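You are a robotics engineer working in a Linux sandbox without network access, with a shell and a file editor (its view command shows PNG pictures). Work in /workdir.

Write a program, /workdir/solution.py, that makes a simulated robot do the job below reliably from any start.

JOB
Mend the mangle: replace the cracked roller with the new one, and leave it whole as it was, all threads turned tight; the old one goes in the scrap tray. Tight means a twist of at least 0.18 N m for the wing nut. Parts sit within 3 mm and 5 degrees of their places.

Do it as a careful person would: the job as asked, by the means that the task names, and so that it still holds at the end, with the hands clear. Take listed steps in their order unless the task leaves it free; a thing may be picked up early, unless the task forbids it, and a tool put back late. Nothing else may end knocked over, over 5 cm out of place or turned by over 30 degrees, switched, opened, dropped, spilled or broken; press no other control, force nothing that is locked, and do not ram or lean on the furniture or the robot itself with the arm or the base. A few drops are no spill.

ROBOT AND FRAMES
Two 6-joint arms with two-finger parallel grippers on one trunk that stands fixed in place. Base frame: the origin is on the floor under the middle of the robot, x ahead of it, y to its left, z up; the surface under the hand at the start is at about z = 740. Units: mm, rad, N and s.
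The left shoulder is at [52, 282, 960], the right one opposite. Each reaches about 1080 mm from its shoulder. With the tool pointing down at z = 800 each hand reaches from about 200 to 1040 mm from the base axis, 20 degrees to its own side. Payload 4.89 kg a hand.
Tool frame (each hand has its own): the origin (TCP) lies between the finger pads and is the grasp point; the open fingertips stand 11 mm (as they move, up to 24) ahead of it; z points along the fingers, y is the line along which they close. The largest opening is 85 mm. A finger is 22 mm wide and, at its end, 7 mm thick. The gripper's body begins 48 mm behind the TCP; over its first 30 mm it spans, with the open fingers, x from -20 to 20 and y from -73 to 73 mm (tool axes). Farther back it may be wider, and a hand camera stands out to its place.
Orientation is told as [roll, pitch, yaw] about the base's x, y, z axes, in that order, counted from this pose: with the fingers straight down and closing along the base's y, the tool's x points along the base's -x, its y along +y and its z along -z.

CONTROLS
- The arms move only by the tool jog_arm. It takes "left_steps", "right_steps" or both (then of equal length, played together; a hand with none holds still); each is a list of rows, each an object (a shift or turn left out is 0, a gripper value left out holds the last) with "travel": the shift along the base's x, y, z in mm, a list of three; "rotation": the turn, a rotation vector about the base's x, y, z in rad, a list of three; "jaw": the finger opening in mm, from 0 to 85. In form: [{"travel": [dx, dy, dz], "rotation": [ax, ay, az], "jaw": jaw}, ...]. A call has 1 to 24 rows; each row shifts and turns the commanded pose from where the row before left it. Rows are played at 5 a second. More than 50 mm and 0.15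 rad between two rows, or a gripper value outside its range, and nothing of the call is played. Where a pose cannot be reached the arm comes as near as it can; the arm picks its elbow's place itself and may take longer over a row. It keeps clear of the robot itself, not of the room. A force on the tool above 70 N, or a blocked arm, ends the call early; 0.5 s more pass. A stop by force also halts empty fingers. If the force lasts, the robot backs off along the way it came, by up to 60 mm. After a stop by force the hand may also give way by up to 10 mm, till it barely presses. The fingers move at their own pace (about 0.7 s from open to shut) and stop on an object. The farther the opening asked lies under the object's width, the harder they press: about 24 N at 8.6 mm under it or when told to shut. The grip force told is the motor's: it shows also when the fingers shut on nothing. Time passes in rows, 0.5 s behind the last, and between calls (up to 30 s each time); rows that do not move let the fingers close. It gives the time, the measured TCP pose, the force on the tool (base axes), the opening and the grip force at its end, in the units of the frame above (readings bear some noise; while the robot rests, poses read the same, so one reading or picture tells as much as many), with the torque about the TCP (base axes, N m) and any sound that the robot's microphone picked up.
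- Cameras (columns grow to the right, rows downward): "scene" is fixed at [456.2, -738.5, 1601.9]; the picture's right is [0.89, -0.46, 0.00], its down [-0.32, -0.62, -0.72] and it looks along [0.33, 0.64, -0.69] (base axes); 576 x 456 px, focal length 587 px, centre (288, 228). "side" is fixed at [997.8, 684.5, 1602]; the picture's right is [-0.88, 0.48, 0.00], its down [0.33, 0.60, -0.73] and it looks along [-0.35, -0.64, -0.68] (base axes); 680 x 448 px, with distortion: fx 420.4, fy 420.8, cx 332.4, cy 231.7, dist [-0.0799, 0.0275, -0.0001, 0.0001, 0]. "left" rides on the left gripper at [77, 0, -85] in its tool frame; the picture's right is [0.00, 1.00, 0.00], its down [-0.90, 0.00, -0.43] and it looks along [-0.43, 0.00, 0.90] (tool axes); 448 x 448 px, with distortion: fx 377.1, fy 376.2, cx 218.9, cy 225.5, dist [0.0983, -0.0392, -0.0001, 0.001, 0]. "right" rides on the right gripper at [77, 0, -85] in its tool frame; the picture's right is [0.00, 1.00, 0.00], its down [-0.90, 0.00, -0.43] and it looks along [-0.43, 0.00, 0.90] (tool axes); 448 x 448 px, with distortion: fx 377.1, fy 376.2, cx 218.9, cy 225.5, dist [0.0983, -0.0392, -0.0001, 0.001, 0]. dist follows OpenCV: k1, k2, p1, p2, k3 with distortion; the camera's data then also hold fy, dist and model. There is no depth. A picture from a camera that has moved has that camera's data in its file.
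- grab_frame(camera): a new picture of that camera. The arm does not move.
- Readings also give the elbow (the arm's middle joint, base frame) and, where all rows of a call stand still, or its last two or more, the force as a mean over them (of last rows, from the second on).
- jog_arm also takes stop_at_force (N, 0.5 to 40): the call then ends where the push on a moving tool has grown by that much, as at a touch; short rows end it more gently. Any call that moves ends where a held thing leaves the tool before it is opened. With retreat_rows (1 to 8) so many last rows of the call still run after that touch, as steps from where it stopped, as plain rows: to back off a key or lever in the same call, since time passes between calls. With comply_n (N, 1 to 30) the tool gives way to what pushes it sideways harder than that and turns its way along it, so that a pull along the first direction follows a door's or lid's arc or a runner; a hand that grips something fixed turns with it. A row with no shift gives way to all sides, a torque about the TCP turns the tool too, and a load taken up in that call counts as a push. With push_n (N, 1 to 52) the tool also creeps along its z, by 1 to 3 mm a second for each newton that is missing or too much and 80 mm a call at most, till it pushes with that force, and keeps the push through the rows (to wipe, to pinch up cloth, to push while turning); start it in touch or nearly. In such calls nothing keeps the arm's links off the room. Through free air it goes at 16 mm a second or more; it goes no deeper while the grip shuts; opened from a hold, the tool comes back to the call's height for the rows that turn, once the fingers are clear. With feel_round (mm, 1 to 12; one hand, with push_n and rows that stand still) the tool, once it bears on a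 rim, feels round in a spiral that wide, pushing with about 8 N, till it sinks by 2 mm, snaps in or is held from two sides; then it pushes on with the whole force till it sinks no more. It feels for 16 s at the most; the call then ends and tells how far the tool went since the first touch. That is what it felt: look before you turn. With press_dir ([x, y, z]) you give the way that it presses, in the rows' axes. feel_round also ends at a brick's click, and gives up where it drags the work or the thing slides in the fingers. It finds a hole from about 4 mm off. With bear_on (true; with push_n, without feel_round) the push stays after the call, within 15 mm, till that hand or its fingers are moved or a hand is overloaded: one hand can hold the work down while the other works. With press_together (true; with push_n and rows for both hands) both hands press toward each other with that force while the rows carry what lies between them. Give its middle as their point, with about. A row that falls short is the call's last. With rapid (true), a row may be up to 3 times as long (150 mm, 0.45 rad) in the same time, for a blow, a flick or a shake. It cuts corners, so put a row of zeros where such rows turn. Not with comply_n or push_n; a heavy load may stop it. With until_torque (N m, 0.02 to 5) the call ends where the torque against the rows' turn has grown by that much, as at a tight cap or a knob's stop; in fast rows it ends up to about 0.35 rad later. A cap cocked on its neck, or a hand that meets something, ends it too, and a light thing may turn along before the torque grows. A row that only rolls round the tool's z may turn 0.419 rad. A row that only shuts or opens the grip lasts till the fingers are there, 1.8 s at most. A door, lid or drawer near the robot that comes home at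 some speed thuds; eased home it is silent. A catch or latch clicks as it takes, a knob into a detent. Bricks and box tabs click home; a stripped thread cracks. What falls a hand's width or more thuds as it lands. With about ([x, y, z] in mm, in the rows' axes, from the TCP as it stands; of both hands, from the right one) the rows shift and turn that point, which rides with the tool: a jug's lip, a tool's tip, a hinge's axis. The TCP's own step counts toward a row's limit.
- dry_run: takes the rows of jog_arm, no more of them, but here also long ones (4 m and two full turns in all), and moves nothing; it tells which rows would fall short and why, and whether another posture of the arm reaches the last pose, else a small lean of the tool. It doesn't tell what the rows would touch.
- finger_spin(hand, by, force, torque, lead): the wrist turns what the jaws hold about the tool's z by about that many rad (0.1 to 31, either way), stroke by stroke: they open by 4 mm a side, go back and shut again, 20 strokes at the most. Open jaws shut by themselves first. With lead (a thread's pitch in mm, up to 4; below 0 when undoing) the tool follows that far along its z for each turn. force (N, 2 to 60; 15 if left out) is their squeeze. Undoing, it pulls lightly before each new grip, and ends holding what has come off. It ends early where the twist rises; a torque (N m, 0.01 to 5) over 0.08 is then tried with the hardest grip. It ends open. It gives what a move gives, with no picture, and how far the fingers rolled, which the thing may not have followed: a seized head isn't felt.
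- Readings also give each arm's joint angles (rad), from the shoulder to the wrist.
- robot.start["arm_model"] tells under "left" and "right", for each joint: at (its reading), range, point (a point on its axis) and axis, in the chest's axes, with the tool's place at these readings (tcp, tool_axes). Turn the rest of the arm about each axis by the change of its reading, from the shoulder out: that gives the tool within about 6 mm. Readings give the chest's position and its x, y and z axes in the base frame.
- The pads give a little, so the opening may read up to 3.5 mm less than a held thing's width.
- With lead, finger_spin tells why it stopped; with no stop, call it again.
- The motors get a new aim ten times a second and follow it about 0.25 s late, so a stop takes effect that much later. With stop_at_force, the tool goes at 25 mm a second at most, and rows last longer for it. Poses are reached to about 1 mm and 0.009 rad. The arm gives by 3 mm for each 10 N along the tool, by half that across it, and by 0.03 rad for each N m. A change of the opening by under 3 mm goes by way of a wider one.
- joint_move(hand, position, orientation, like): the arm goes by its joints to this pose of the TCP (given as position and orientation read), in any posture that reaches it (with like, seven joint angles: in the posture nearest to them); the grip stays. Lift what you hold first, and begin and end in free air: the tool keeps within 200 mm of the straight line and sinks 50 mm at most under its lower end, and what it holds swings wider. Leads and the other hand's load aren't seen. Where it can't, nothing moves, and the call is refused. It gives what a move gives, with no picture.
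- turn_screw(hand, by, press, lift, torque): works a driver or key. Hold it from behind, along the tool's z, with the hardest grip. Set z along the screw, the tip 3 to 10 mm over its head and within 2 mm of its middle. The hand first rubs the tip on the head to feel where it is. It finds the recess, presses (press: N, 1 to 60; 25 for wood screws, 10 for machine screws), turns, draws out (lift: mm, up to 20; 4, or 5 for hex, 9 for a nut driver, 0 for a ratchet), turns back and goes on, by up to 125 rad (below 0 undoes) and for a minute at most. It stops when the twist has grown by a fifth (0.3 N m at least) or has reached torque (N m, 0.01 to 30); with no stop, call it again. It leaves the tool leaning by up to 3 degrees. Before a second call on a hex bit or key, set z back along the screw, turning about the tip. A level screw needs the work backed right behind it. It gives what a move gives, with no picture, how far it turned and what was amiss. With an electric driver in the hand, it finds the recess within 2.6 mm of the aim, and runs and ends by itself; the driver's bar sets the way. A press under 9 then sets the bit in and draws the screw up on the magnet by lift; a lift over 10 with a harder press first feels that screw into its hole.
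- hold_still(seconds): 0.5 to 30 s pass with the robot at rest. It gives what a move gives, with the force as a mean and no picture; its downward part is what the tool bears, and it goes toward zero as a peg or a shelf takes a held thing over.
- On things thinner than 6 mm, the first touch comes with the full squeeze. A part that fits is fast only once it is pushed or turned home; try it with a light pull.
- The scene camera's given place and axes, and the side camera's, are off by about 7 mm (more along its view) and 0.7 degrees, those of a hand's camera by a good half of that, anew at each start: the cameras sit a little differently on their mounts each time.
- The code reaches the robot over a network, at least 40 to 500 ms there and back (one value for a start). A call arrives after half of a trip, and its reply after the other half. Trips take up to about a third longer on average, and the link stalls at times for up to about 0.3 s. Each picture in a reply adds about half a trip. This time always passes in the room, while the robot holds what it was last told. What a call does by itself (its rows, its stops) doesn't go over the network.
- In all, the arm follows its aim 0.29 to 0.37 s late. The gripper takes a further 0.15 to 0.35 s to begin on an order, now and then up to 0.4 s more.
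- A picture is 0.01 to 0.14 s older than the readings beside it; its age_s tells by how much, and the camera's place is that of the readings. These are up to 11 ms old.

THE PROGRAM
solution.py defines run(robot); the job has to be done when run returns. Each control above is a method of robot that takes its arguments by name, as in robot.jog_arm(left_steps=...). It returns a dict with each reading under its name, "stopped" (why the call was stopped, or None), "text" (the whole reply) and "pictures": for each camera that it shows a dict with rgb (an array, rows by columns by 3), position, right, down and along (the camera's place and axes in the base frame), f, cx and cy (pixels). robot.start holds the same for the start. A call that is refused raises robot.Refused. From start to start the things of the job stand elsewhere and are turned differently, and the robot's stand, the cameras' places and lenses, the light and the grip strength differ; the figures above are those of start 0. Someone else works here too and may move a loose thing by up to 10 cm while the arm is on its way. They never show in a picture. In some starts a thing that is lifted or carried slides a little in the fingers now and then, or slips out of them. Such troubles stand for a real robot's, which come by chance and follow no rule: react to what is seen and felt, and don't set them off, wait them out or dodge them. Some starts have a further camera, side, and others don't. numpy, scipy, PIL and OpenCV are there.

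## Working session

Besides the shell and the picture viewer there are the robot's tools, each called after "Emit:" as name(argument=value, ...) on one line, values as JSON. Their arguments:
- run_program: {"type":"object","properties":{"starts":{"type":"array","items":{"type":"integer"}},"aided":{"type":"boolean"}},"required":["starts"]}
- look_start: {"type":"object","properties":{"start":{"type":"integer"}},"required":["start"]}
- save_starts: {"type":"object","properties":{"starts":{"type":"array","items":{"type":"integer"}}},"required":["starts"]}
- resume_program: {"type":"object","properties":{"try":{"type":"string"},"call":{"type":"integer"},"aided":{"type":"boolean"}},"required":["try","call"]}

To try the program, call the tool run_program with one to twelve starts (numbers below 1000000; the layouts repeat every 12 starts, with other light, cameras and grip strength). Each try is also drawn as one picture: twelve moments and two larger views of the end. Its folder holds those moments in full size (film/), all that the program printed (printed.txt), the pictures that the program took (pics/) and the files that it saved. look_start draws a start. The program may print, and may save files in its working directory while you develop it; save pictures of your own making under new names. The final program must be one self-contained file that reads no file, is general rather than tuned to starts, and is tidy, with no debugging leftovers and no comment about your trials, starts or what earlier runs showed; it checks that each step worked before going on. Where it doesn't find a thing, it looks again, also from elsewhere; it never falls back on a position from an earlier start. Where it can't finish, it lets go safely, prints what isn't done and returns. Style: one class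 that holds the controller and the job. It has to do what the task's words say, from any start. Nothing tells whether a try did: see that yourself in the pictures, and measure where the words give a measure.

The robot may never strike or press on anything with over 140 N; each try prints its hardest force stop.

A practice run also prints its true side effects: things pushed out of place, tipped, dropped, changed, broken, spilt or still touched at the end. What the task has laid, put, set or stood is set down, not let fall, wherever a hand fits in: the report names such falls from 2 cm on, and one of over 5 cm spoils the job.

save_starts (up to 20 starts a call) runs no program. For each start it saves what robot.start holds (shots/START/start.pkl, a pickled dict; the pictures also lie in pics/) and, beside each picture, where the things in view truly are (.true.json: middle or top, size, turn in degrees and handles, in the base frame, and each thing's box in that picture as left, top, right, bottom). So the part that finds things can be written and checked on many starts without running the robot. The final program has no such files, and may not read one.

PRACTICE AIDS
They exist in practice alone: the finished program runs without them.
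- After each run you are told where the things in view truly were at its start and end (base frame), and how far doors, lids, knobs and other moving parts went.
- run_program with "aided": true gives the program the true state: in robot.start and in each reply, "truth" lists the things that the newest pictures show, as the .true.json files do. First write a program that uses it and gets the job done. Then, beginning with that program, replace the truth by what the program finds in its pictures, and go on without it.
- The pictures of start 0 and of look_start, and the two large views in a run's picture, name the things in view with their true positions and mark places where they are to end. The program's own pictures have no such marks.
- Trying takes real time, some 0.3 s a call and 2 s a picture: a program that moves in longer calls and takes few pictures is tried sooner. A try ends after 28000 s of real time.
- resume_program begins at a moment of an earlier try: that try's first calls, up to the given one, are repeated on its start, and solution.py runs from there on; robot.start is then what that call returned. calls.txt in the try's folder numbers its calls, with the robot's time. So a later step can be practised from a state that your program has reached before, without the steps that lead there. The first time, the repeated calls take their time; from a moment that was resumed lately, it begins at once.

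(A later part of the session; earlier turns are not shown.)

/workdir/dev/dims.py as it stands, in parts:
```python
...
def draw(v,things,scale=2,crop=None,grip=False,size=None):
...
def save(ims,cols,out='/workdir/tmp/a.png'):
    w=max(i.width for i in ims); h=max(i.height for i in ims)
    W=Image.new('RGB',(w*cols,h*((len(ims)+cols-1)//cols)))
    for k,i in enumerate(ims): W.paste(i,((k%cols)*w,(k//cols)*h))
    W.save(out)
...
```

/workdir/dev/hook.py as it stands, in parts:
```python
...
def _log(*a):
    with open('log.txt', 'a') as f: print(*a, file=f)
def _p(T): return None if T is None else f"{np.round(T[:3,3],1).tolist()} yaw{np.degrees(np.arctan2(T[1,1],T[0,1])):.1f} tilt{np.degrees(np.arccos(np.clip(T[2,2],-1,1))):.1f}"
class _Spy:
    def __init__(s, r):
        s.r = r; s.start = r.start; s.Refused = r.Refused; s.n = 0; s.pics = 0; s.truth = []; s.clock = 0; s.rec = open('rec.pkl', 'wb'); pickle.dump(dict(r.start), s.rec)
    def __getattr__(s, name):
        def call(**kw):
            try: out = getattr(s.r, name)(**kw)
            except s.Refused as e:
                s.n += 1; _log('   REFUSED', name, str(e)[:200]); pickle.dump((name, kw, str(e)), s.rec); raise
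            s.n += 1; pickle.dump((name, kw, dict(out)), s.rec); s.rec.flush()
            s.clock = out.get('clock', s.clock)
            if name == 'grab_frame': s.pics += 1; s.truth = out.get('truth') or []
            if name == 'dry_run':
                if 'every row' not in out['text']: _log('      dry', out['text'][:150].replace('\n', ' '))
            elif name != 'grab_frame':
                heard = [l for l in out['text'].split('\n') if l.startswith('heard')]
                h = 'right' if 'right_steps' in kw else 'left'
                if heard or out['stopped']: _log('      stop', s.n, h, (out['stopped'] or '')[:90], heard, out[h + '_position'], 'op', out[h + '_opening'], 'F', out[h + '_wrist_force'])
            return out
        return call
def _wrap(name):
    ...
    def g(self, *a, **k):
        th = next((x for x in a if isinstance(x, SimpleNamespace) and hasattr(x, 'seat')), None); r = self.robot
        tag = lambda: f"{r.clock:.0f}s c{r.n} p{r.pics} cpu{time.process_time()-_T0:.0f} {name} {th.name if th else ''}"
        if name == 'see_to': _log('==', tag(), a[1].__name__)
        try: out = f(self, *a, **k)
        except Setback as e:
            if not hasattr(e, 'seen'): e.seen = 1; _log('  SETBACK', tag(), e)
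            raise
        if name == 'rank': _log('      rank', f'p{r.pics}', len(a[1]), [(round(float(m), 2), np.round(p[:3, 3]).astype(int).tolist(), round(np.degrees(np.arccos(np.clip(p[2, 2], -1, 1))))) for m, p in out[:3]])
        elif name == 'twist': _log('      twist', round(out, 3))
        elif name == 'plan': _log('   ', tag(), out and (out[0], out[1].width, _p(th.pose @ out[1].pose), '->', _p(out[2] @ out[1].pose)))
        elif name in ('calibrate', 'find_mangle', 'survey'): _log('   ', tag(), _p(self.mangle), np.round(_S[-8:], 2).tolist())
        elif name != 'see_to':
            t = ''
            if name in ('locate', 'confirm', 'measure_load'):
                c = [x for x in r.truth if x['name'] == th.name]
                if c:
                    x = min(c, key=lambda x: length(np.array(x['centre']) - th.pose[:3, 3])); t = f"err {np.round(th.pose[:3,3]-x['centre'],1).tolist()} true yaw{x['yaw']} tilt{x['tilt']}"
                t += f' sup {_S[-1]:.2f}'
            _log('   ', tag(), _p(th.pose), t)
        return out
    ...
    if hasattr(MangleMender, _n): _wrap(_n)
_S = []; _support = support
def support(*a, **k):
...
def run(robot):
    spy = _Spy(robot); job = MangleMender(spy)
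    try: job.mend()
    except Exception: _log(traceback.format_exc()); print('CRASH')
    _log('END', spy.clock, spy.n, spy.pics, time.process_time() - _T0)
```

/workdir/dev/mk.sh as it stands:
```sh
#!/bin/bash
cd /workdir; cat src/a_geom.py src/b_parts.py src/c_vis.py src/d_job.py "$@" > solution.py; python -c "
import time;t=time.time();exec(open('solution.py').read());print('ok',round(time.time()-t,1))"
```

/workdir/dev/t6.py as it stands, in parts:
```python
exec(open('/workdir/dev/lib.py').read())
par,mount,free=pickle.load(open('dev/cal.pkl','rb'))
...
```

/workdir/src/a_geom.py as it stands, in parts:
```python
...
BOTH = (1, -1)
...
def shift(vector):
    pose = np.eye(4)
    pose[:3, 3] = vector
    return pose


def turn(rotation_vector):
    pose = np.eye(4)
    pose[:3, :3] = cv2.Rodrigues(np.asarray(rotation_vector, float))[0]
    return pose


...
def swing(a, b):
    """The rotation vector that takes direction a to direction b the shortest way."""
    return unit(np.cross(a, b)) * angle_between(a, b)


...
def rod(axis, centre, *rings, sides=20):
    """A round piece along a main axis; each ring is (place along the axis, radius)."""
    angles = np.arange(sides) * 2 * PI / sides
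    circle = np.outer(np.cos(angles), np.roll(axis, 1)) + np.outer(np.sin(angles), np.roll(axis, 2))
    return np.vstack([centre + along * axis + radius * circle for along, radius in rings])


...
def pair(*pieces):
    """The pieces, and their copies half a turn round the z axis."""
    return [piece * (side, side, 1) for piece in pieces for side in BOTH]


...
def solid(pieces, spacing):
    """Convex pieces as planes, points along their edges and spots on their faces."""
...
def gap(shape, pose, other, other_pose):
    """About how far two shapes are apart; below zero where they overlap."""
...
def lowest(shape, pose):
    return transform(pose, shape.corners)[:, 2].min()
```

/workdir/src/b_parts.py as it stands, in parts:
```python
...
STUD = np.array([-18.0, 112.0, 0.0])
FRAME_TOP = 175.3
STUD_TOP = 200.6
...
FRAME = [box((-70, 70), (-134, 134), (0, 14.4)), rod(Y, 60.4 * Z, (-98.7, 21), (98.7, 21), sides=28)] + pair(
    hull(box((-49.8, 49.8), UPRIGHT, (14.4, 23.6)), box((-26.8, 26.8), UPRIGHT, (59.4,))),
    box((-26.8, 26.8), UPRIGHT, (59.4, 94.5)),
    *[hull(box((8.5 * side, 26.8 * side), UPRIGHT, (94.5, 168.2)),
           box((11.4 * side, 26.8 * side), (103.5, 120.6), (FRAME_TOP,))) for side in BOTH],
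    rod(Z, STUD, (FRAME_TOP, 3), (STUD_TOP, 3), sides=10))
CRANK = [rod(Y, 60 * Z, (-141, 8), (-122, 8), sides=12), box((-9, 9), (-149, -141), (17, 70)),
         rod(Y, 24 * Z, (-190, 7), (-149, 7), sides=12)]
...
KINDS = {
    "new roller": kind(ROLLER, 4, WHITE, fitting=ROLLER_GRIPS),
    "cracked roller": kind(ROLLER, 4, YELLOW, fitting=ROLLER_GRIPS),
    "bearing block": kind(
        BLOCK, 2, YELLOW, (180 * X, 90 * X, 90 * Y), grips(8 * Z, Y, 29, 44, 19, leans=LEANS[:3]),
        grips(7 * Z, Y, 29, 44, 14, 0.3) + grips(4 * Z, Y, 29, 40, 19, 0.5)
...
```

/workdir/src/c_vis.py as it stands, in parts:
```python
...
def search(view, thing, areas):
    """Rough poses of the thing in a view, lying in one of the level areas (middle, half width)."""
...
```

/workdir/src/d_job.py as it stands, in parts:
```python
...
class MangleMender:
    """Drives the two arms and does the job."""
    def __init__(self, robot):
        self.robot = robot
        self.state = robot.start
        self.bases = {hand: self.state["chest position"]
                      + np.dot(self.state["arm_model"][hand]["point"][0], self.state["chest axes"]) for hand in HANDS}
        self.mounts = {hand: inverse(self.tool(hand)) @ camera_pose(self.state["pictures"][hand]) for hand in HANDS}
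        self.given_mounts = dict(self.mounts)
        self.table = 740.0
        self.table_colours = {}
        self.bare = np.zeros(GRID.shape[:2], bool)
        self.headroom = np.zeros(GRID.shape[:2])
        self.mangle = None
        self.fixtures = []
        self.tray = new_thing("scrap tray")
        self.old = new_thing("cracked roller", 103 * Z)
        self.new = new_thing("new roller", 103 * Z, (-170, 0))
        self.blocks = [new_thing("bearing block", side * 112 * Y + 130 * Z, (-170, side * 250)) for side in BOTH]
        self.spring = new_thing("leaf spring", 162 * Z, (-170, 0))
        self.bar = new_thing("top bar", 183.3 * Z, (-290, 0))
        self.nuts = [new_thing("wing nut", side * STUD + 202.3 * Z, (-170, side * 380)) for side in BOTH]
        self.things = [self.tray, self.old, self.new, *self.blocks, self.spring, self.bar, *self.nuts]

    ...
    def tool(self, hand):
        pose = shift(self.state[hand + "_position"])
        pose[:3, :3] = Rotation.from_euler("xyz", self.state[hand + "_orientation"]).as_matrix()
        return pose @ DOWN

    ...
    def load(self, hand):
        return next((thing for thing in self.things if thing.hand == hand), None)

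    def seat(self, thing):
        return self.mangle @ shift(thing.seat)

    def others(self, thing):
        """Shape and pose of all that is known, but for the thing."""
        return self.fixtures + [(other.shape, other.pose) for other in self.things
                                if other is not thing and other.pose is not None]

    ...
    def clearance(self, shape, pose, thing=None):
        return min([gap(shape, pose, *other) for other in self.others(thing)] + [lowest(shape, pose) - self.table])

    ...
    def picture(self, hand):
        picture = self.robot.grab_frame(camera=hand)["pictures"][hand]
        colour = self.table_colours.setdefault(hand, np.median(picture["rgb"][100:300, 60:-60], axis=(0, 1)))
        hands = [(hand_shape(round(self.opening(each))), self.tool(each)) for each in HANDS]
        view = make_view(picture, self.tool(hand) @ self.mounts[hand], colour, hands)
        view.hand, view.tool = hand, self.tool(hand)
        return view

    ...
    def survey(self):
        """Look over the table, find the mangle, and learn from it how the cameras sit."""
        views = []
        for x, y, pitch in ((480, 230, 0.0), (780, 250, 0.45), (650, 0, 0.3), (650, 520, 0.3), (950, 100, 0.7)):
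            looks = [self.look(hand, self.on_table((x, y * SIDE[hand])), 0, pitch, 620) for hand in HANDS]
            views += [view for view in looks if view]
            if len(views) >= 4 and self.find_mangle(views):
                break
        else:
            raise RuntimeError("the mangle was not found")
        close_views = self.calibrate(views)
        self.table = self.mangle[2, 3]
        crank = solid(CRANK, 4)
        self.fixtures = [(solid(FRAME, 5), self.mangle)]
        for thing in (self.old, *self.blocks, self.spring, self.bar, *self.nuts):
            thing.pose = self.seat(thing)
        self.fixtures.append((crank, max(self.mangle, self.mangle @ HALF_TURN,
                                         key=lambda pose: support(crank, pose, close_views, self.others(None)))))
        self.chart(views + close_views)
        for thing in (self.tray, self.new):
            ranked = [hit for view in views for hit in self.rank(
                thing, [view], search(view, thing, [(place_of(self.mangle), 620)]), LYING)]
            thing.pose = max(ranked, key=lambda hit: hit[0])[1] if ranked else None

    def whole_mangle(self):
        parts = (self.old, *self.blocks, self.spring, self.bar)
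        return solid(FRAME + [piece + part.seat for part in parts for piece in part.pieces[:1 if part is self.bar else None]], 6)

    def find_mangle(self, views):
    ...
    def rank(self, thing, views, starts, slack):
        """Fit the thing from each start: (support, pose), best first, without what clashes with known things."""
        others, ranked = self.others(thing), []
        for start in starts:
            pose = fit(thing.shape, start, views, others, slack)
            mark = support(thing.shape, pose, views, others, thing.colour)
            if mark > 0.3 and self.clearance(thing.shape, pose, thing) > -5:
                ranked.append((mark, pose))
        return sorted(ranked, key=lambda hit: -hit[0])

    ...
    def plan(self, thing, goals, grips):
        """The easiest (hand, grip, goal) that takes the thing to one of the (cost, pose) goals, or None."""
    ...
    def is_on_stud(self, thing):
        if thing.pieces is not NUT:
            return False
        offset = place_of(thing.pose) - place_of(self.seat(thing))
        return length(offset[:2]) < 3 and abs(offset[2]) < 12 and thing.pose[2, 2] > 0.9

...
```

```bash
cd /workdir; sed -n '431,$p' src/d_job.py
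```

```text
        if thing.pieces is ROLLER:
            thing.pose = thing.pose @ turn(np.arctan2(thing.pose[2, 0], thing.pose[2, 2]) * Y)
        if thing.pose[:3, 1] @ last[:3, 1] < 0:
            thing.pose = thing.pose @ HALF_TURN

    def confirm(self, hand, thing):
        """From close by, make sure that the thing still lies where it was found, and sharpen its pose."""
        view, others = self.picture(hand), self.others(thing)
        thing.views.append(view)
        pose = fit(thing.shape, thing.pose, thing.views, others, (3, 3, 2, 0.05, 0.05, 0.1))
        if support(thing.shape, pose, [view], others, thing.colour, partly=True) < 0.4:
            raise Setback(f"the {thing.name} is no longer where it was")
        thing.pose = pose

    def watch(self, hand, target, thing):
        """A picture by the other hand of what this one is working on."""
        view = self.look(OTHER[hand], target, 0.75 * SIDE[hand], 1.05, 340, thing)
        return [view] if view else []

    def measure_load(self, thing):
        """See how the thing really lies in the fingers."""
        hand, others = thing.hand, self.others(thing)
        views = self.watch(hand, place_of(thing.pose), thing) + [self.picture(hand)]
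        pads = self.tool(hand)
        pads[:3, 3] = transform(thing.pose, thing.grip.point)
        slack = (6, 0.3, 6, 0.01, 0.2, 0.01)
        reach = thing.shape.radius
        found = []
        for slide, sink, tip in product((0, -0.12, 0.12, -0.24, 0.24), (0, 6), (0, -0.12, 0.12, -0.3, 0.3)):
            frame = pads @ shift((slide * reach, 0, sink)) @ turn(tip * Y)
            pose = fit(thing.shape, frame @ inverse(pads) @ thing.pose, views, others, slack, frame,
                       (10, 7, 5, 4, 3, 2, 2))
            found.append((support(thing.shape, pose, views, others, thing.colour, partly=True), pose))
            if found[-1][0] > 0.68:
                break
        mark, pose = max(found, key=lambda hit: hit[0])
        if mark < 0.4:
            raise Setback(f"the {thing.name} is not well in the fingers")
        thing.pose, thing.in_hand = pose, inverse(self.tool(hand)) @ pose

    # ------------------------------------------------------------ picking and placing

    def parking_spots(self, thing, wish):
        """(cost, point) of bare places on the table with room for the thing, near the wished one."""
        bare = self.bare.astype(np.uint8)
        for shape, pose in self.others(thing):
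            cells = (transform(pose, shape.corners)[:, :2] - GRID[0, 0]) / CELL
            cv2.fillConvexPoly(bare, cv2.convexHull(cells[:, ::-1].round().astype(np.int32)), 0)
        room = CELL * cv2.distanceTransform(bare, cv2.DIST_L2, 3)
        room = np.min([np.roll(room, (self.mangle[:2, 1] * along / CELL).round().astype(int), (0, 1))
                       for along in np.linspace(-1, 1, 5) * (thing.shape.radius - 20)], axis=0)
        costs = length(GRID - wish[:2]) / 150 + np.square(np.maximum(0, 130 - room) / 50)
        costs[room < 50] = np.inf
        spots = []
        while len(spots) < 5 and np.isfinite(costs.min()):
            cell = np.unravel_index(costs.argmin(), costs.shape)
            spots.append((costs[cell], self.on_table(GRID[cell])))
            costs[length(GRID - GRID[cell]) < 90] = np.inf
        return spots

    def table_goals(self, thing, ups, wish=None):
        """(cost, pose) of the thing lying on a free place, with one of its (cost, direction) ups upward."""
        wish = transform(self.mangle, (*thing.parking, 0)) if wish is None else wish
        goals = []
        for (cost, spot), (extra, up) in product(self.parking_spots(thing, wish), ups):
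            lie = turn(PI * Y) if up[2] < -0.99 else turn(swing(up, Z))
            for yaw in range(0, 360, 30 if thing.shape.radius < 50 else 180):
                pose = self.mangle @ turn(np.radians(yaw) * Z) @ lie
                pose[:3, 3] = spot - lowest(thing.shape, lie) * Z
                goals.append((cost + extra, pose))
        return goals

    def same_way_up(self, thing):
        """Of the directions that can point up when the thing lies, the one that is nearest to it now."""
        ups = [side[:3, :3] @ lie[2, :3] for lie in thing.lies for side in (np.eye(4), HALF_TURN)]
        return max(ups, key=lambda up: up @ thing.pose[2, :3])

    def plan(self, thing, goals, grips):
        """The easiest (hand, grip, goal) that takes the thing to one of the (cost, pose) goals, or None."""
        if thing.pieces is ROLLER:
            goals = [(cost, goal @ roll) for cost, goal in goals for roll in ROLLS]
        options = []
        for hand, grip in product([thing.hand] if thing.hand else HANDS, grips):
            take = thing.pose @ grip.pose
            cost = 0 if thing.hand else self.strain(hand, take) + grip.cost + sum(
                np.exp(-length(place_of(take) - place_of(miss)) / 10 - length(rotation_between(take, miss)))
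                for miss in thing.misses)
            for extra, goal in goals if np.isfinite(cost) else ():
                total = cost + extra + self.strain(hand, goal @ grip.pose)
                if np.isfinite(total):
                    options.append((total + 0.05 * np.abs(goal - thing.pose)[:3, :3].sum(), hand, grip, goal))
        verdicts = {}

        def works(hand, grip, pose):
            key = (hand, id(grip), id(pose))
            if key not in verdicts:
                tool, shape = pose @ grip.pose, hand_shape(grip.opening, True)
                ahead = backed(tool, RUN_IN)
                above = raised(ahead, max(0, self.table + HIGH - ahead[2, 3]))
                verdicts[key] = (self.clearance(hand_shape(grip.width, True), tool, thing) > 0.3
                                 and all(self.clearance(shape, step, thing) > 0.3 + min(k, 4)
                                         for k, step in enumerate(self.path(hand, [tool, ahead, above], 20)))
                                 and self.can_reach(hand, [above, ahead, tool]))
            return verdicts[key]

        for _, hand, grip, goal in sorted(options, key=lambda option: option[0])[:6000]:
            self.withdraw(OTHER[hand])
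            if (thing.hand or works(hand, grip, thing.pose)) and works(hand, grip, goal):
                return hand, grip, goal
        return None

    def grasp(self, hand, thing, grip):
        self.travel(hand, backed(thing.pose @ grip.pose, RUN_IN), jaw=grip.opening)
        self.confirm(hand, thing)
        self.settle(hand, backed(thing.pose @ grip.pose, RUN_IN - 10))
        try:
            self.move(hand, thing.pose @ grip.pose, guard=5)
            self.confirm(hand, thing)
            target = thing.pose @ grip.pose
            thing.misses.append(target)
            if length(place_of(self.tool(hand)) - place_of(target)) > 1:
                self.move(hand, target, guard=5)
            if length(place_of(self.tool(hand)) - place_of(target)) > 4:
                raise Setback(f"something is in the way at the {thing.name}")
            self.set_jaw(hand, 0)
            if abs(self.opening(hand) - grip.width) > 4:
                raise Setback(f"the grip on the {thing.name} missed")
        except Setback:
            self.release(hand, grip.opening)
            raise
        thing.misses.pop()
        thing.hand, thing.grip, thing.in_hand = hand, grip, inverse(grip.pose)

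    def release(self, hand, opening):
        thing = self.load(hand)
        if thing:
            thing.hand = None
        self.set_jaw(hand, opening)
        self.move(hand, backed(self.tool(hand), RUN_IN), step=15)

    def lift(self, thing):
        """Draw the thing gently out of whatever it lies in or on."""
        hand, tool = thing.hand, self.tool(thing.hand)
        snug = min(0, self.clearance(thing.shape, thing.pose, thing)) - 1.5
        for way in (Z, -tool[:3, 2]):
            room = [self.clearance(thing.shape, shift(way * far) @ thing.pose, thing) for far in range(8, 200, 8)]
            if min(room) > snug:
                break
        else:
            way = Z
        far = 8 * max([k + 2 for k, free in enumerate(room) if free < 6], default=1)
        for force in (12, 16, 20):
            if self.move(hand, shift(way * far) @ tool, guard=force):
                return
        self.move(hand, tool, guard=6)
        self.release(hand, thing.grip.opening)
        raise Setback(f"the {thing.name} does not come free")

    def set_down(self, thing, goal):
        hand = thing.hand
        self.travel(hand, raised(goal, 22) @ inverse(thing.in_hand))
        self.move(hand, raised(self.tool(hand), -34), guard=5)
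        self.release(hand, thing.grip.opening)

    def shift_to(self, thing, goals):
        """Take the thing to the best of the goals on the table; False if none can be reached."""
        plan = self.plan(thing, goals, thing.all_grips)
        if plan:
            hand, grip, goal = plan
            self.grasp(hand, thing, grip)
            if self.is_on_stud(thing):
                self.unscrew(thing)
            self.lift(thing)
            self.set_down(thing, goal)
        return bool(plan)

    def put_aside(self, thing):
        """Lay a held thing on the table."""
        grip = SimpleNamespace(**{**vars(thing.grip), "pose": inverse(thing.in_hand)})
        goals = self.table_goals(thing, [(0, self.same_way_up(thing))], place_of(thing.pose))
        plan = self.plan(thing, [(cost, raised(goal, 15)) for cost, goal in goals], [grip])
        hand = thing.hand
        if plan:
            self.travel(hand, raised(plan[2], 25) @ grip.pose)
        self.move(hand, raised(self.tool(hand), self.table - self.tool(hand)[2, 3]), guard=5)
        self.release(hand, grip.opening)

    def lower_into_seat(self, thing, goal):
        """Hold the thing over its seat, line it up by sight and lower it till it bears."""
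        hand = thing.hand
        hover = self.table + STUD_TOP + 14 - lowest(thing.shape, goal)
        self.travel(hand, raised(goal, hover) @ inverse(thing.in_hand))
        for nudge in ((0, 0), (0, 0), (1, 0), (-1, 0), (0, 1), (0, -1)):
            self.measure_load(thing)
            aim = shift((*nudge, 0)) @ goal @ inverse(thing.in_hand)
            if self.clearance(hand_shape(thing.grip.width, True), aim, thing) < -1:
                raise Setback(f"the {thing.name} lies askew in the fingers")
            self.settle(hand, raised(aim, hover - 8))
            for force in (5, 9):
                self.move(hand, raised(aim, -4), guard=force)
                if thing.pose[2, 3] < goal[2, 3] + 1.8:
                    return
            self.lift(thing)
            self.move(hand, raised(aim, hover))
        raise Setback(f"the {thing.name} does not go into its seat")

    # ------------------------------------------------------------ the wing nuts

    def is_on_stud(self, thing):
        if thing.pieces is not NUT:
            return False
        offset = place_of(thing.pose) - place_of(self.seat(thing))
        return length(offset[:2]) < 3 and abs(offset[2]) < 12 and thing.pose[2, 2] > 0.9

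    def roll_rows(self, hand, yaw, point, step):
        """Rows that roll the upright tool to a yaw while it goes to the point."""
        angle = yaw - self.yaw_and_tilt(hand, self.tool(hand))[0]
        count = int(abs(angle) / step) + 1
        travel = (point - place_of(self.tool(hand))) / count
        return [{"rotation": [0, 0, angle / count], "travel": travel.tolist()}] * count

    def regrip(self, hand, yaw, point):
        """Let go of the nut, roll back clear of its wings and take its hub again."""
        self.set_jaw(hand, 48)
        self.play(hand, self.roll_rows(hand, yaw, point, 0.4))
        self.settle(hand, shift(point) @ turn(yaw * Z) @ DOWN)
        self.set_jaw(hand, 0)
        if abs(self.opening(hand) - 16) > 4:
            self.release(hand, 48)
            raise Setback("the grip on the wing nut missed")

    def unscrew(self, nut):
        """Turn the held nut up its stud by half turns, till a light pull finds it free."""
        hand, nut.hand = nut.hand, None
        point = np.append(self.seat(nut)[:2, 3], self.tool(hand)[2, 3])
        middle = self.bearing(hand, point)
        nut.tight = False
        for _ in range(24):
            point[2] += PITCH * (middle + PI / 2 - self.yaw_and_tilt(hand, self.tool(hand))[0]) / (2 * PI)
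            self.play(hand, self.roll_rows(hand, middle + PI / 2, point, 0.4))
            nut.pose = self.tool(hand) @ nut.in_hand
            if nut.pose[2, 3] > self.seat(nut)[2, 3] + 4 and self.move(hand, raised(self.tool(hand), 7), guard=4):
                nut.hand = hand
                self.follow_load(nut)
                return
            self.regrip(hand, middle - PI / 2, point)
        self.release(hand, 48)
        raise Setback("the wing nut does not come off")

    def twist(self, hand):
        """The steady twist against tightening, as a mean of a few readings."""
        readings = []
        for _ in range(3):
            self.state = self.robot.hold_still(seconds=0.5)
            readings.append(self.state[hand + "_moment"][2])
        return np.mean(readings)

    def screw_down(self, nut):
        """Turn the held nut down its stud by half turns, slowly near the end, till it is tight."""
        hand, nut.hand = nut.hand, None
        home = place_of(self.seat(nut) @ nut.grip.pose)
        middle = self.bearing(hand, home)
        height = nut.pose[2, 3] - self.seat(nut)[2, 3]
        for _ in range(24):
            yaw = middle + 0.3 + wrap(self.yaw_and_tilt(hand, self.tool(hand))[0] - middle - 0.3, PI)
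            self.regrip(hand, yaw, home + max(0, height) * Z)
            height -= PITCH * (yaw - middle + PI / 2) / (2 * PI)
            rows = self.roll_rows(hand, middle - PI / 2, home + max(0, height) * Z, 0.4 if height > 1.2 else 0.13)
            if not self.play(hand, rows, until_torque=0.6 * TIGHT):
                for _ in range(16):
                    nut.tight = self.twist(hand) > TIGHT
                    if nut.tight:
                        break
                    self.play(hand, [{"rotation": [0, 0, -0.05]}])
            if nut.tight:
                break
        nut.pose = self.tool(hand) @ inverse(nut.grip.pose)
        self.release(hand, 48)

    # ------------------------------------------------------------ the job

    def is_off(self, thing):
        """Whether the thing lies clear of the mangle."""
        local = transform(inverse(self.mangle) @ thing.pose, thing.shape.points)
        return local[:, 2].max() < 70 and not (np.abs(local[:, :2]) < (30, 125)).all(axis=1).any()

    def is_scrapped(self, thing):
        ends = transform(inverse(self.tray.pose) @ thing.pose, [126 * Y, -126 * Y])
        return (np.abs(ends) < (32, 143, 32)).all()

    def is_seated(self, thing):
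        seat = self.seat(thing)
        if thing.pieces is NUT:
            return thing.tight and length(place_of(thing.pose) - place_of(seat)) < 2
        return length(place_of(thing.pose) - place_of(seat)) < 2.8 and apart(thing, thing.pose, seat) < 4

    def take_off(self, thing):
        if not self.shift_to(thing, self.table_goals(thing, [(0, Z), (1, self.same_way_up(thing))])):
            raise Setback(f"there is no way to take hold of the {thing.name}")

    def scrap(self, thing):
        self.locate(self.tray)
        bed = self.tray.pose @ shift(25 * Z)
        plan = self.plan(thing, [(0, bed), (0, bed @ HALF_TURN)], thing.all_grips)
        if not plan:
            self.shift_to(thing, self.table_goals(thing, [(0, Z)], place_of(self.tray.pose) - 250 * X))
            return
        hand, grip, goal = plan
        self.grasp(hand, thing, grip)
        self.lift(thing)
        self.set_down(thing, goal)
        self.locate(self.tray)

    def put_in(self, thing):
        """Fit the part, or else bring it a step nearer to a pose from which it can be fitted."""
        is_nut = thing.pieces is NUT
        if is_nut and thing.tight:
            self.take_off(thing)
            return
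        seat = raised(self.seat(thing), 6 if is_nut else 0)
        goals = [(0, seat @ turn(np.radians(yaw) * Z)) for yaw in range(0, 360, 90 if is_nut else 180)]
        plan = self.plan(thing, goals, thing.fitting_grips)
        if not plan:
            self.set_upright(thing)
            return
        hand, grip, goal = plan
        self.grasp(hand, thing, grip)
        if not self.is_on_stud(thing):
            self.lift(thing)
            self.lower_into_seat(thing, goal)
        if is_nut:
            self.withdraw(OTHER[hand])
            self.screw_down(thing)
        else:
            self.release(hand, grip.opening)

    def set_upright(self, thing):
        now = self.same_way_up(thing)
        sides = [(0, up) for up in (X, -X)] if now[2] < -0.9 else []
        if not any(self.shift_to(thing, self.table_goals(thing, ups)) for ups in ([(0, Z)], sides, [(0, now)])):
            raise Setback(f"there is no way to take hold of the {thing.name}")

    def recover(self):
        """After a setback, lay down what the hands still hold."""
        for _, hand in product(range(3), HANDS):
            thing = self.load(hand)
            try:
                if thing:
                    thing.grip = SimpleNamespace(**{**vars(thing.grip), "width": round(self.opening(hand))})
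                    self.put_aside(thing)
            except Setback as setback:
                print(f"Setback: {setback}.")

    def see_to(self, thing, step, is_done):
        """Look at the thing and work on it, till it is seen to be done."""
        for _ in range(14):
            try:
                self.locate(thing)
                if is_done(thing):
                    return
                step(thing)
            except Setback as setback:
                print(f"Setback: {setback}.")
                self.recover()
        raise RuntimeError(f"the {thing.name} would not go where it should")

    def mend(self):
        upper_parts = [*self.blocks, self.spring, self.bar, *self.nuts]
        steps = [(f"take off the {part.name}", part, self.take_off, self.is_off) for part in upper_parts[::-1]]
        steps += [("put the cracked roller in the scrap tray", self.old, self.scrap, self.is_scrapped)]
        steps += [(f"fit the {part.name}", part, self.put_in, self.is_seated) for part in [self.new] + upper_parts]
        try:
            self.survey()
            while steps:
                self.see_to(*steps[0][1:])
                steps.pop(0)
            print("The mangle is mended.")
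        except (RuntimeError, Setback, self.robot.Refused) as reason:
            print(f"Stopped: {reason}. Not done: {'; '.join(step[0] for step in steps)}.")
            self.recover()
        for hand in HANDS:
            self.withdraw(hand)


def run(robot):
    MangleMender(robot).mend()
```

```bash
cd /workdir; dev/mk.sh dev/hook.py; ls runs | tail -15; du -sh runs; df -h /workdir | tail -1
```

```text
ok 1.7
011_start0
012_start0
013_start0
014_start0
014_start11
014_start12
014_start16
014_start17
014_start19
014_start20
014_start4
014_start5
014_start7
014_start8
014_start9
807M	runs
/dev/vda        252G  2.2G   79G   3% /
```

Emit:
run_program(starts=[0], aided=true)

```text
start 0: the program ran to its end; ended at 853 s after 439 calls; force stops 0; side effects: none; picture: runs/015_start0/film.png
truly, at the start (base frame, mm): new roller middle [727.0, 363.0, 765.0], turned 6.0 degrees; bearing block middle [744.0, 112.0, 870.0], turned -90.0 degrees; bearing block middle [744.0, -112.0, 870.0], turned -90.0 degrees; leaf spring middle [744.0, 0.0, 902.0], turned -90.0 degrees; top bar middle [744.0, 0.0, 923.0], turned -90.0 degrees; wing nut middle [726.0, 112.0, 942.0], turned -90.0 degrees; wing nut middle [762.0, -112.0, 942.0], turned -90.0 degrees; cracked roller middle [744.0, 0.0, 843.0], turned -90.0 degrees; scrap top [874.0, -310.0, 744.0], turned -90.0 degrees
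truly, at the end (base frame, mm): new roller middle [727.0, 363.0, 765.0], turned 6.0 degrees; bearing block middle [744.0, 112.0, 870.0], turned -90.0 degrees; bearing block middle [744.0, -112.0, 870.0], turned -90.0 degrees; leaf spring middle [744.0, 0.0, 902.0], turned -90.0 degrees; top bar middle [744.0, 0.0, 923.0], turned -90.0 degrees; wing nut middle [499.0, 420.0, 751.0], turned -88.0 degrees; wing nut middle [619.0, -318.0, 751.0], turned -129.0 degrees; cracked roller middle [744.0, 0.0, 843.0], turned -90.0 degrees; scrap top [874.0, -310.0, 744.0], turned -90.0 degrees
truly, parts that move: mangle crank turns from 0 (shut) to 360 (open) degrees: 0 at the start, 0 to 0 on the way, 0 at the end
Setback: the grip on the wing nut missed.
Setback: the wing nut slipped.
Stopped: the top bar was not found. Not done: take off the top bar; take off the leaf spring; take off the bearing block; take off the bearing block; put the cracked roller in the scrap tray; fit the new roller; fit the bearing block; fit the bearing block; fit the leaf spring; fit the top bar; fit the wing nut; fit the wing nut.
```

```bash
cd /workdir; head -70 runs/015_start0/log.txt | cut -c1-230
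```

```text
    21s c16 p4 cpu14 find_mangle  [740.7, -2.3, 731.8] yaw89.6 tilt0.5 [0.11, 0.22, 0.2, 0.26, 0.19, 0.23, 0.85, 0.22]
    75s c42 p12 cpu18 calibrate  [743.9, -0.6, 739.7] yaw89.9 tilt0.0 [0.75, 0.81, 0.78, 0.83, 0.81, 0.85, 0.87, 0.86]
      rank p12 1 []
      rank p12 1 []
      rank p12 1 []
      rank p12 1 [(0.85, [873, -311, 740], 2), (0.35, [877, -308, 740], 1)]
      rank p12 1 [(0.72, [726, 362, 761], 1), (0.55, [742, 364, 761], 0), (0.4, [199, 404, 761], 0)]
      rank p12 1 [(0.49, [317, -337, 761], 0), (0.34, [316, -328, 761], 0), (0.34, [225, -469, 761], 0)]
      rank p12 1 [(0.73, [728, 363, 761], 3), (0.56, [1192, -47, 761], 0), (0.54, [1107, -8, 761], 0)]
      rank p12 1 [(0.51, [1207, -107, 761], 0), (0.5, [1128, -251, 761], 0), (0.48, [1198, -128, 761], 1)]
    75s c42 p12 cpu45 survey  [743.9, -0.6, 739.7] yaw89.9 tilt0.0 [0.46, 0.51, 0.47, 0.44, 0.42, 0.42, 0.4, 0.31]
== 75s c42 p12 cpu45 see_to wing nut take_off
      rank p13 1 []
      rank p13 1 [(0.44, [761, -113, 948], 5), (0.42, [762, -112, 940], 2), (0.4, [761, -113, 942], 11)]
      rank p14 2 [(0.56, [762, -112, 942], 3), (0.36, [762, -112, 941], 1), (0.34, [757, -116, 951], 0)]
    117s c48 p14 cpu49 locate wing nut [761.7, -112.1, 941.5] yaw86.5 tilt3.1 err [-0.3, -0.1, -0.5] true yaw-90.0 tilt0 sup 0.00
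    117s c50 p14 cpu51 plan wing nut ('right', 37, '[760.3, -111.8, 966.5] yaw86.5 tilt176.9', '->', '[570.0, -380.0, 775.9] yaw89.9 tilt180.0')
    124s c52 p15 cpu51 confirm wing nut [762.0, -111.8, 941.3] yaw90.1 tilt0.2 err [-0.0, 0.2, -0.7] true yaw-90.0 tilt0 sup 0.75
    131s c57 p16 cpu51 confirm wing nut [761.9, -111.9, 941.7] yaw90.1 tilt0.3 err [-0.1, 0.1, -0.3] true yaw-90.0 tilt0 sup 0.79
    133s c58 p16 cpu51 grasp wing nut [761.9, -111.9, 941.7] yaw90.1 tilt0.3 
  SETBACK 149s c67 p16 cpu51 unscrew wing nut the grip on the wing nut missed
      rank p17 1 [(0.8, [762, -113, 942], 0)]
    154s c70 p17 cpu51 locate wing nut [762.1, -112.5, 942.0] yaw-156.6 tilt0.3 err [0.1, -0.5, -1.0] true yaw23.0 tilt0 sup 0.80
    154s c72 p17 cpu52 plan wing nut ('right', 16, '[762.0, -112.5, 956.4] yaw113.4 tilt179.7', '->', '[570.0, -380.0, 765.3] yaw119.9 tilt180.0')
    157s c74 p18 cpu52 confirm wing nut [763.5, -111.1, 939.2] yaw-157.3 tilt1.3 err [1.5, 0.9, -3.8] true yaw23.0 tilt0 sup 0.81
    164s c79 p19 cpu52 confirm wing nut [762.0, -111.9, 942.3] yaw-157.1 tilt0.4 err [0.0, 0.1, -0.7] true yaw23.0 tilt0 sup 0.90
    168s c81 p19 cpu52 grasp wing nut [762.0, -111.9, 942.3] yaw-157.1 tilt0.4 
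      stop 133 right stopped in row 2 (right hand): the force on the tool changed by as much as was asked; the  [] [761.5, -111.5, 960.8] op 16.5 F [0.2, 0.8, -0.2]
      stop 141 right stopped in row 2 (right hand): the force on the tool changed by as much as was asked; the  [] [761.9, -111.9, 961.6] op 16.6 F [0.2, -0.5, 0.2]
    298s c149 p19 cpu53 unscrew wing nut [761.2, -112.7, 954.1] yaw-66.5 tilt0.1 
    300s c150 p19 cpu53 lift wing nut [761.0, -112.7, 961.6] yaw-66.5 tilt0.1 
      stop 151 right stopped in row 16 (right hand): the held thing left the tool; the commanded pose is now th ['heard: thud'] [570.8, -379.2, 955.3] op 0.2 F [-0.3, 0.5, 0.7]
  SETBACK 306s c152 p19 cpu53 set_down wing nut the wing nut slipped
      rank p20 1 [(0.68, [619, -317, 749], 1), (0.68, [619, -317, 749], 1), (0.63, [707, -542, 747], 94)]
      rank p21 2 [(0.75, [619, -317, 749], 0), (0.75, [619, -317, 749], 1), (0.56, [619, -318, 750], 4)]
    316s c158 p21 cpu58 locate wing nut [619.3, -317.2, 749.4] yaw-129.7 tilt0.3 err [0.3, 0.8, -1.6] true yaw-129.0 tilt0 sup 0.40
== 316s c158 p21 cpu58 see_to wing nut take_off
      rank p22 1 []
      rank p22 1 [(0.79, [727, 112, 941], 1), (0.79, [727, 112, 941], 1), (0.38, [723, 114, 952], 5)]
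      rank p23 2 [(0.76, [726, 112, 942], 1), (0.53, [723, 115, 948], 2), (0.33, [716, 119, 960], 6)]
    332s c165 p23 cpu63 locate wing nut [726.3, 111.8, 942.2] yaw89.9 tilt1.0 err [0.3, -0.2, 0.2] true yaw-90.0 tilt0 sup 0.00
    332s c167 p23 cpu64 plan wing nut ('left', 16, '[726.5, 112.0, 956.6] yaw-0.1 tilt179.0', '->', '[500.0, 420.0, 765.3] yaw-0.1 tilt180.0')
    336s c169 p24 cpu65 confirm wing nut [726.6, 111.7, 941.8] yaw89.8 tilt0.5 err [0.6, -0.3, -0.2] true yaw-90.0 tilt0 sup 0.85
    341s c172 p25 cpu65 confirm wing nut [726.7, 111.7, 942.3] yaw89.8 tilt1.2 err [0.7, -0.3, 0.3] true yaw-90.0 tilt0 sup 0.81
    343s c173 p25 cpu65 grasp wing nut [726.7, 111.7, 942.3] yaw89.8 tilt1.2 
      stop 216 left stopped in row 2 (left hand): the force on the tool changed by as much as was asked; the c [] [726.2, 112.0, 960.6] op 16.0 F [0.2, 0.1, -0.2]
      stop 221 left stopped in row 2 (left hand): the force on the tool changed by as much as was asked; the c [] [726.1, 112.0, 961.2] op 16.0 F [-1.0, -0.3, -0.2]
      stop 226 left stopped in row 2 (left hand): the force on the tool changed by as much as was asked; the c [] [725.9, 111.7, 962.3] op 15.9 F [2.5, 2.3, 0.0]
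      stop 234 left stopped in row 2 (left hand): the force on the tool changed by as much as was asked; the c [] [725.9, 112.2, 966.8] op 14.6 F [-2.5, 0.2, 3.2]
      stop 241 left stopped in row 2 (left hand): the force on the tool changed by as much as was asked; the c [] [726.0, 111.7, 962.8] op 16.1 F [-0.2, 0.4, 0.3]
    487s c246 p25 cpu65 unscrew wing nut [726.0, 111.5, 955.3] yaw-115.2 tilt0.2 
    488s c247 p25 cpu65 lift wing nut [725.9, 111.6, 963.3] yaw-115.2 tilt0.2 
      stop 250 left stopped in row 7 (left hand): the force on the tool changed by as much as was asked; the c [] [499.6, 419.8, 765.4] op 16.1 F [1.4, -1.0, 1.5]
    502s c252 p25 cpu65 set_down wing nut [499.5, 419.8, 751.0] yaw90.1 tilt0.4 
      rank p26 1 [(0.79, [500, 420, 751], 1)]
    506s c255 p26 cpu65 locate wing nut [500.0, 420.0, 751.0] yaw92.4 tilt0.7 err [1.0, 0.0, -0.0] true yaw-88.0 tilt0 sup 0.79
== 506s c255 p26 cpu65 see_to top bar take_off
      rank p27 1 []
      rank p27 1 [(0.51, [862, -31, 748], 177), (0.37, [734, 1, 944], 97)]
      rank p28 2 [(0.32, [849, -33, 767], 169)]
      rank p29 1 [(0.54, [721, 8, 970], 86), (0.49, [848, -56, 751], 171), (0.36, [728, 8, 949], 177)]
      rank p30 2 [(0.31, [712, -1, 985], 86)]
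      rank p31 2 [(0.3, [841, -35, 762], 15)]
      rank p32 1 []
      rank p33 1 [(0.44, [707, -1, 748], 1)]
      rank p34 2 []
      rank p35 1 [(0.6, [644, -52, 857], 12), (0.57, [644, -51, 858], 169)]
      rank p36 2 []
      rank p37 1 [(0.67, [686, -22, 865], 8), (0.61, [687, -22, 866], 11), (0.6, [687, -23, 872], 167)]
      rank p38 2 []
```

```bash
cd /workdir; cat dev/lib.py; ls runs/015_start0 | head; head -30 runs/015_start0/calls.txt | cut -c1-150
```

```text
import sys, glob, pickle, time, os
os.environ['OPENBLAS_NUM_THREADS']='1'
for f in ('a_geom','b_parts','c_vis'): exec(open(f'/workdir/src/{f}.py').read())
from PIL import Image, ImageDraw
_s=open('/workdir/dev/dims.py').read()
R0=np.diag([-1.,1,-1]); gripper=hand_shape
exec(_s[_s.index('def tool'):_s.index('@lru')]); exec(_s[_s.index('def load'):_s.index('S=lambda')])
calls.txt
film
film.png
log.txt
pics
printed.txt
rec.pkl
solution.py
1 2.1 s jog_arm
2 2.5 s dry_run
3 4.4 s jog_arm
4 4.6 s grab_frame
5 7.2 s jog_arm
6 7.5 s dry_run
7 9.8 s jog_arm
8 10.1 s grab_frame
9 12.6 s jog_arm
10 12.8 s dry_run
11 15.2 s jog_arm
12 15.4 s grab_frame
13 17.9 s jog_arm
14 18.2 s dry_run
15 21.4 s jog_arm
16 21.7 s grab_frame
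17 37.5 s jog_arm
18 37.9 s dry_run
19 40.8 s jog_arm
20 41.0 s grab_frame
21 41.5 s dry_run
22 44.4 s jog_arm
23 44.7 s grab_frame
24 45.1 s dry_run
25 47.8 s jog_arm
26 48.1 s grab_frame
27 48.5 s dry_run
28 53.9 s jog_arm
29 54.1 s grab_frame
30 57.8 s jog_arm
```

```bash
cd /workdir; sed -n '/^def load/,/^S=lambda/p' dev/dims.py; sed -n 40,50p runs/015_start0/calls.txt; tail -3 runs/015_start0/calls.txt; tail -2 runs/015_start0/log.txt; ls -la runs/015_start0/rec.pkl
```

```text
def load(f,mount=None):
    d=pickle.load(open(f,'rb')); pic=d['pic']; h=d['cam']
    if h not in('left','right'): return None
    T=tool(d['s'],h); rgb=pic['rgb']
    v=make_view(pic,camera_pose(pic),np.array([160,152,130.]),[(gripper(round(d['s'][k+'_opening'])),tool(d['s'],k)) for k in('left','right')])
    v.tool=T; v.hand=h; v.rgb=rgb; v.truth=d.get('truth'); v.s=d['s']; v.name=f; v.given=camera_pose(pic); v.pic=pic
    if mount: v.pose=T@mount[h]
    return v
def draw(v,things,scale=2,crop=None,grip=False,size=None):
    im=Image.fromarray(v.rgb).resize((448*scale,448*scale),Image.BICUBIC); dr=ImageDraw.Draw(im)
    for i,(s,T) in enumerate(things+(v.screens if grip else [])):
        p,t=outline(s,T,place_of(v.pose),True)
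        k=in_sight(v,p,[x for x in things if x[1] is not T or x[0] is not s])
        for u in (project(v,p[k])+.5)*scale: dr.rectangle([u[0]-.5,u[1]-.5,u[0]+.5,u[1]+.5],fill=[(0,255,0),(255,0,255),(0,255,255),(255,40,40)][i%4])
    if crop is not None:
        c=(project(v,np.array(crop[0],float))+.5)*scale; r=crop[1]*377/length(place_of(v.pose)-crop[0])*scale
        im=im.crop((int(c[0]-r),int(c[1]-r),int(c[0]+r),int(c[1]+r)))
    if size: im=im.resize((size,size),Image.BICUBIC)
    return im
def save(ims,cols,out='/workdir/tmp/a.png'):
    w=max(i.width for i in ims); h=max(i.height for i in ims)
    W=Image.new('RGB',(w*cols,h*((len(ims)+cols-1)//cols)))
    for k,i in enumerate(ims): W.paste(i,((k%cols)*w,(k//cols)*h))
    W.save(out)
S=lambda a:(-a,a)
40 69.7 s dry_run
41 75.0 s jog_arm
42 75.3 s grab_frame
43 105.7 s dry_run
44 109.8 s jog_arm
45 110.1 s grab_frame
46 114.0 s dry_run
47 117.0 s jog_arm
48 117.2 s grab_frame
49 119.3 s dry_run
50 119.6 s dry_run
437 848.1 s jog_arm
438 848.4 s grab_frame
439 852.4 s jog_arm
      rank p74 1 []
END 852.4 439 74 161.237554129
-rw-r--r-- 1 agent agent 48807305 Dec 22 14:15 runs/015_start0/rec.pkl
```

```bash
cd /workdir; python - <<'E'
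import re
def sub(f,a,b,n=1):
    s=open(f).read(); assert s.count(a)>=1,(f,a); open(f,'w').write(s.replace(a,b) if n==0 else s.replace(a,b,n))
B='src/b_parts.py'; D='src/d_job.py'
sub(B,'''(103.5, 120.6), (FRAME_TOP,))) for side in BOTH],
    rod(Z, STUD, (FRAME_TOP, 3), (STUD_TOP, 3), sides=10))
''','''(103.5, 120.6), (FRAME_TOP,))) for side in BOTH])
STUDS = pair(rod(Z, STUD, (FRAME_TOP, 3), (STUD_TOP, 3), sides=10))
''')
sub(D,'''        self.fixtures = []
''','''        self.studs = solid(STUDS, 2)
        self.fixtures = []
''')
sub(D,'''[(solid(FRAME, 5), self.mangle)]''','''[(solid(FRAME, 5), self.mangle), (self.studs, self.mangle)]''')
sub(D,'''        parts = (self.old, *self.blocks, self.spring, self.bar)
        return solid(FRAME + [piece + part.seat for part in parts for piece in part.pieces[:1 if part is self.bar else None]], 6)
''','''        parts = (self.old, *self.blocks, self.spring, self.bar)
        return solid(FRAME + [piece + part.seat for part in parts for piece in part.pieces], 6)
''')
sub(D,'''            if mark > 0.3 and self.clearance(thing.shape, pose, thing) > -5:
''','''            if mark > 0.3 and lowest(thing.shape, pose) > self.table - 5 and all(
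                    gap(thing.shape, pose, shape, at) > -5 for shape, at in others if shape is not self.studs):
''')
sub(D,'''            thing.pose = thing.pose @ turn(np.arctan2(thing.pose[2, 0], thing.pose[2, 2]) * Y)
''','''            thing.pose = thing.pose @ turn(np.arctan2(thing.pose[2, 0], thing.pose[2, 2]) * Y)
        if self.is_on_stud(thing) and thing.pose[2, 3] < self.seat(thing)[2, 3] + 7:
            thing.pose = thing.pose @ turn(swing(Z, thing.pose[2, :3]))
            thing.pose[:2, 3] = self.seat(thing)[:2, 3]
''')
sub(D,'''        plan = self.plan(thing, goals, thing.all_grips)
        if plan:
''','''        plan = self.plan(thing, goals, thing.fitting_grips if self.is_on_stud(thing) else thing.all_grips)
        if plan:
''')
sub(D,'''        for way in (Z, -tool[:3, 2]):
            room = [self.clearance(thing.shape, shift(way * far) @ thing.pose, thing) for far in range(8, 200, 8)]
            if min(room) > snug:
                break
        else:
            way = Z
''','''        for way in (Z, -tool[:3, 2], Z):
            room = [self.clearance(thing.shape, shift(way * far) @ thing.pose, thing) for far in range(8, 200, 8)]
            if min(room) > snug:
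                break
''')
H='dev/hook.py'
sub(H,'''        if name == 'see_to': _log('==', tag(), a[1].__name__)
''','''        if name == 'see_to': _log('==', tag(), a[1].__name__); self.stage = getattr(self, 'stage', -1) + 1; _dump(self, 'see_to')
        if name == 'locate': _dump(self, 'locate')
''')
sub(H,'''_S = []; _support''','''def _dump(job, tag):
    d = {k: v for k, v in vars(job).items() if k in ('mounts', 'given_mounts', 'table', 'table_colours', 'mangle', 'bases', 'stage')}
    if tag != 'pic': d.update(bare=job.bare, headroom=job.headroom.astype(np.float32))
    d['state'] = {k: v for k, v in job.state.items() if k != 'pictures'}
    pickle.dump((tag, job.robot.n, job.robot.pics, d, [p for _, p in job.fixtures], [{k: getattr(t, k) for k in ('pose', 'hand', 'in_hand', 'grip', 'misses', 'tight')} for t in job.things]), job.robot.states); job.robot.states.flush()
def _restore(job, rec):
    vars(job).update(rec[3])
    job.fixtures = list(zip((solid(FRAME, 5), job.studs, solid(CRANK, 4)), rec[4]))
    for t, d in zip(job.things, rec[5]): vars(t).update(d)
_picture = MangleMender.picture
def _pic(self, hand):
    v = _picture(self, hand); _dump(self, 'pic'); return v
MangleMender.picture = _pic
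_S = []; _support''')
sub(H,"s.rec = open('rec.pkl', 'wb');","s.states = open('states.pkl', 'wb'); s.rec = open('rec.pkl', 'wb');")
sub(H,'''    spy = _Spy(robot); job = MangleMender(spy)
''','''    spy = _Spy(robot)
    if '_RESUME' in globals():
        import base64, zlib
        first, rec = pickle.loads(zlib.decompress(base64.b64decode(_RESUME))); spy.start = first
        job = MangleMender(spy); _restore(job, rec); spy.n, spy.pics = rec[1:3]; job.survey = lambda: None
        see, skip = job.see_to, [job.stage]; job.stage -= 1
        def see_to(*a):
            skip[0] -= 1
            if skip[0] < 0: return see(*a)
        job.see_to = see_to
    else: job = MangleMender(spy)
    if '_extra' in globals(): _extra(job)
''')
E
cat > dev/ed.py <<'E'
def sub(f,a,b,n=1):
    s=open(f).read(); assert s.count(a)>=1,(f,a); open(f,'w').write(s.replace(a,b) if n==0 else s.replace(a,b,n))
def swap(f,name,text):
    """replace the def `name` (method or function) by text"""
    import re
    s=open(f).read(); m=re.search(r'^( *)def '+name+r'\(',s,re.M); ind=m.group(1)
    e=re.search(r'\n\n+(?= {0,%d}\S)'%len(ind),s[m.start():])
    end=m.start()+e.start()+1 if e else len(s)
    open(f,'w').write(s[:m.start()]+text.lstrip('\n')+s[end:])
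A,B,C,D,H='src/a_geom.py','src/b_parts.py','src/c_vis.py','src/d_job.py','dev/hook.py'
E
cat > dev/off.py <<'E'
exec(open('/workdir/dev/lib.py').read()); exec(open('/workdir/src/d_job.py').read())
_h=open('/workdir/dev/hook.py').read(); exec(_h[_h.index('def _restore'):_h.index('_picture =')]); exec(_h[_h.index('def _p('):_h.index('class _Spy')])
np.set_printoptions(precision=2,suppress=True,linewidth=200)
def loadall(f):
    out=[]
    with open(f,'rb') as h:
        while True:
            try: out.append(pickle.load(h))
            except Exception: return out
class Run:
    def __init__(s,name):
        s.dir='/workdir/runs/'+name; s.rec=loadall(s.dir+'/rec.pkl'); s.states=loadall(s.dir+'/states.pkl')
        s.pics=[r for r in s.rec[1:] if r[0]=='grab_frame']; s.ps=[x for x in s.states if x[0]=='pic']; s.p0=s.ps[0][2]
    def job(s,p):
        first=s.rec[0] if 'arm_model' in s.rec[0] else pickle.load(open('/workdir/shots/0/start.pkl','rb'))
        job=MangleMender(SimpleNamespace(start=first,Refused=KeyError,grab_frame=lambda camera:s.pics[p-s.p0][2]))
        for x in s.states:
            if x[0]!='pic' and x[2]<p: vars(job).update(x[3])
        _restore(job,s.ps[p-s.p0]); return job
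    def view(s,p,mounts=None):
        job=s.job(p); r=s.pics[p-s.p0]; h=r[1]['camera']
        if mounts: job.mounts=mounts
        v=job.picture(h); v.rgb=r[2]['pictures'][h]['rgb']; v.truth=r[2].get('truth'); v.job=job; return v
    def show(s,ps,cols=3,scale=1,**k):
        ims=[]
        for p in ps:
            v=s.view(p); im=draw(v,v.job.others(None),scale,**k); ImageDraw.Draw(im).text((3,3),f'p{p} {v.hand}',fill=(255,0,0)); ims.append(im)
        save(ims,cols)
E
cat > dev/res.py <<'E'
# usage: python dev/res.py RUN CALL [extra.py]  -> builds solution.py resuming at the locate that began after call CALL
import sys,pickle,zlib,base64,os
from types import SimpleNamespace
d='/workdir/runs/'+sys.argv[1]; h=open(d+'/states.pkl','rb')
while True:
    x=pickle.load(h)
    if x[0]=='locate' and x[1]>=int(sys.argv[2]): break
print('resume at call',x[1],'stage',x[3]['stage'])
first=pickle.load(open(d+'/rec.pkl','rb'))
if 'arm_model' not in first: first=pickle.load(open('/workdir/shots/0/start.pkl','rb'))
for p in first['pictures'].values(): p['rgb']=None
open('/workdir/tmp/resume.py','w').write('_RESUME=%r\n'%base64.b64encode(zlib.compress(pickle.dumps((dict(first),x)))))
os.system('/workdir/dev/mk.sh dev/hook.py tmp/resume.py '+' '.join(sys.argv[3:]))
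E
python - <<'E'
exec(open('/workdir/dev/lib.py').read())
st=solid(STUDS,2); fr=solid(FRAME,5); bar=KINDS['top bar']['shape']
print(gap(bar,shift(183.3*Z),st,np.eye(4)),gap(bar,shift(183.3*Z),fr,np.eye(4)))
E
dev/mk.sh dev/hook.py
```

```text
-7.242307692307691 -0.19999999999998863
ok 0.6
```

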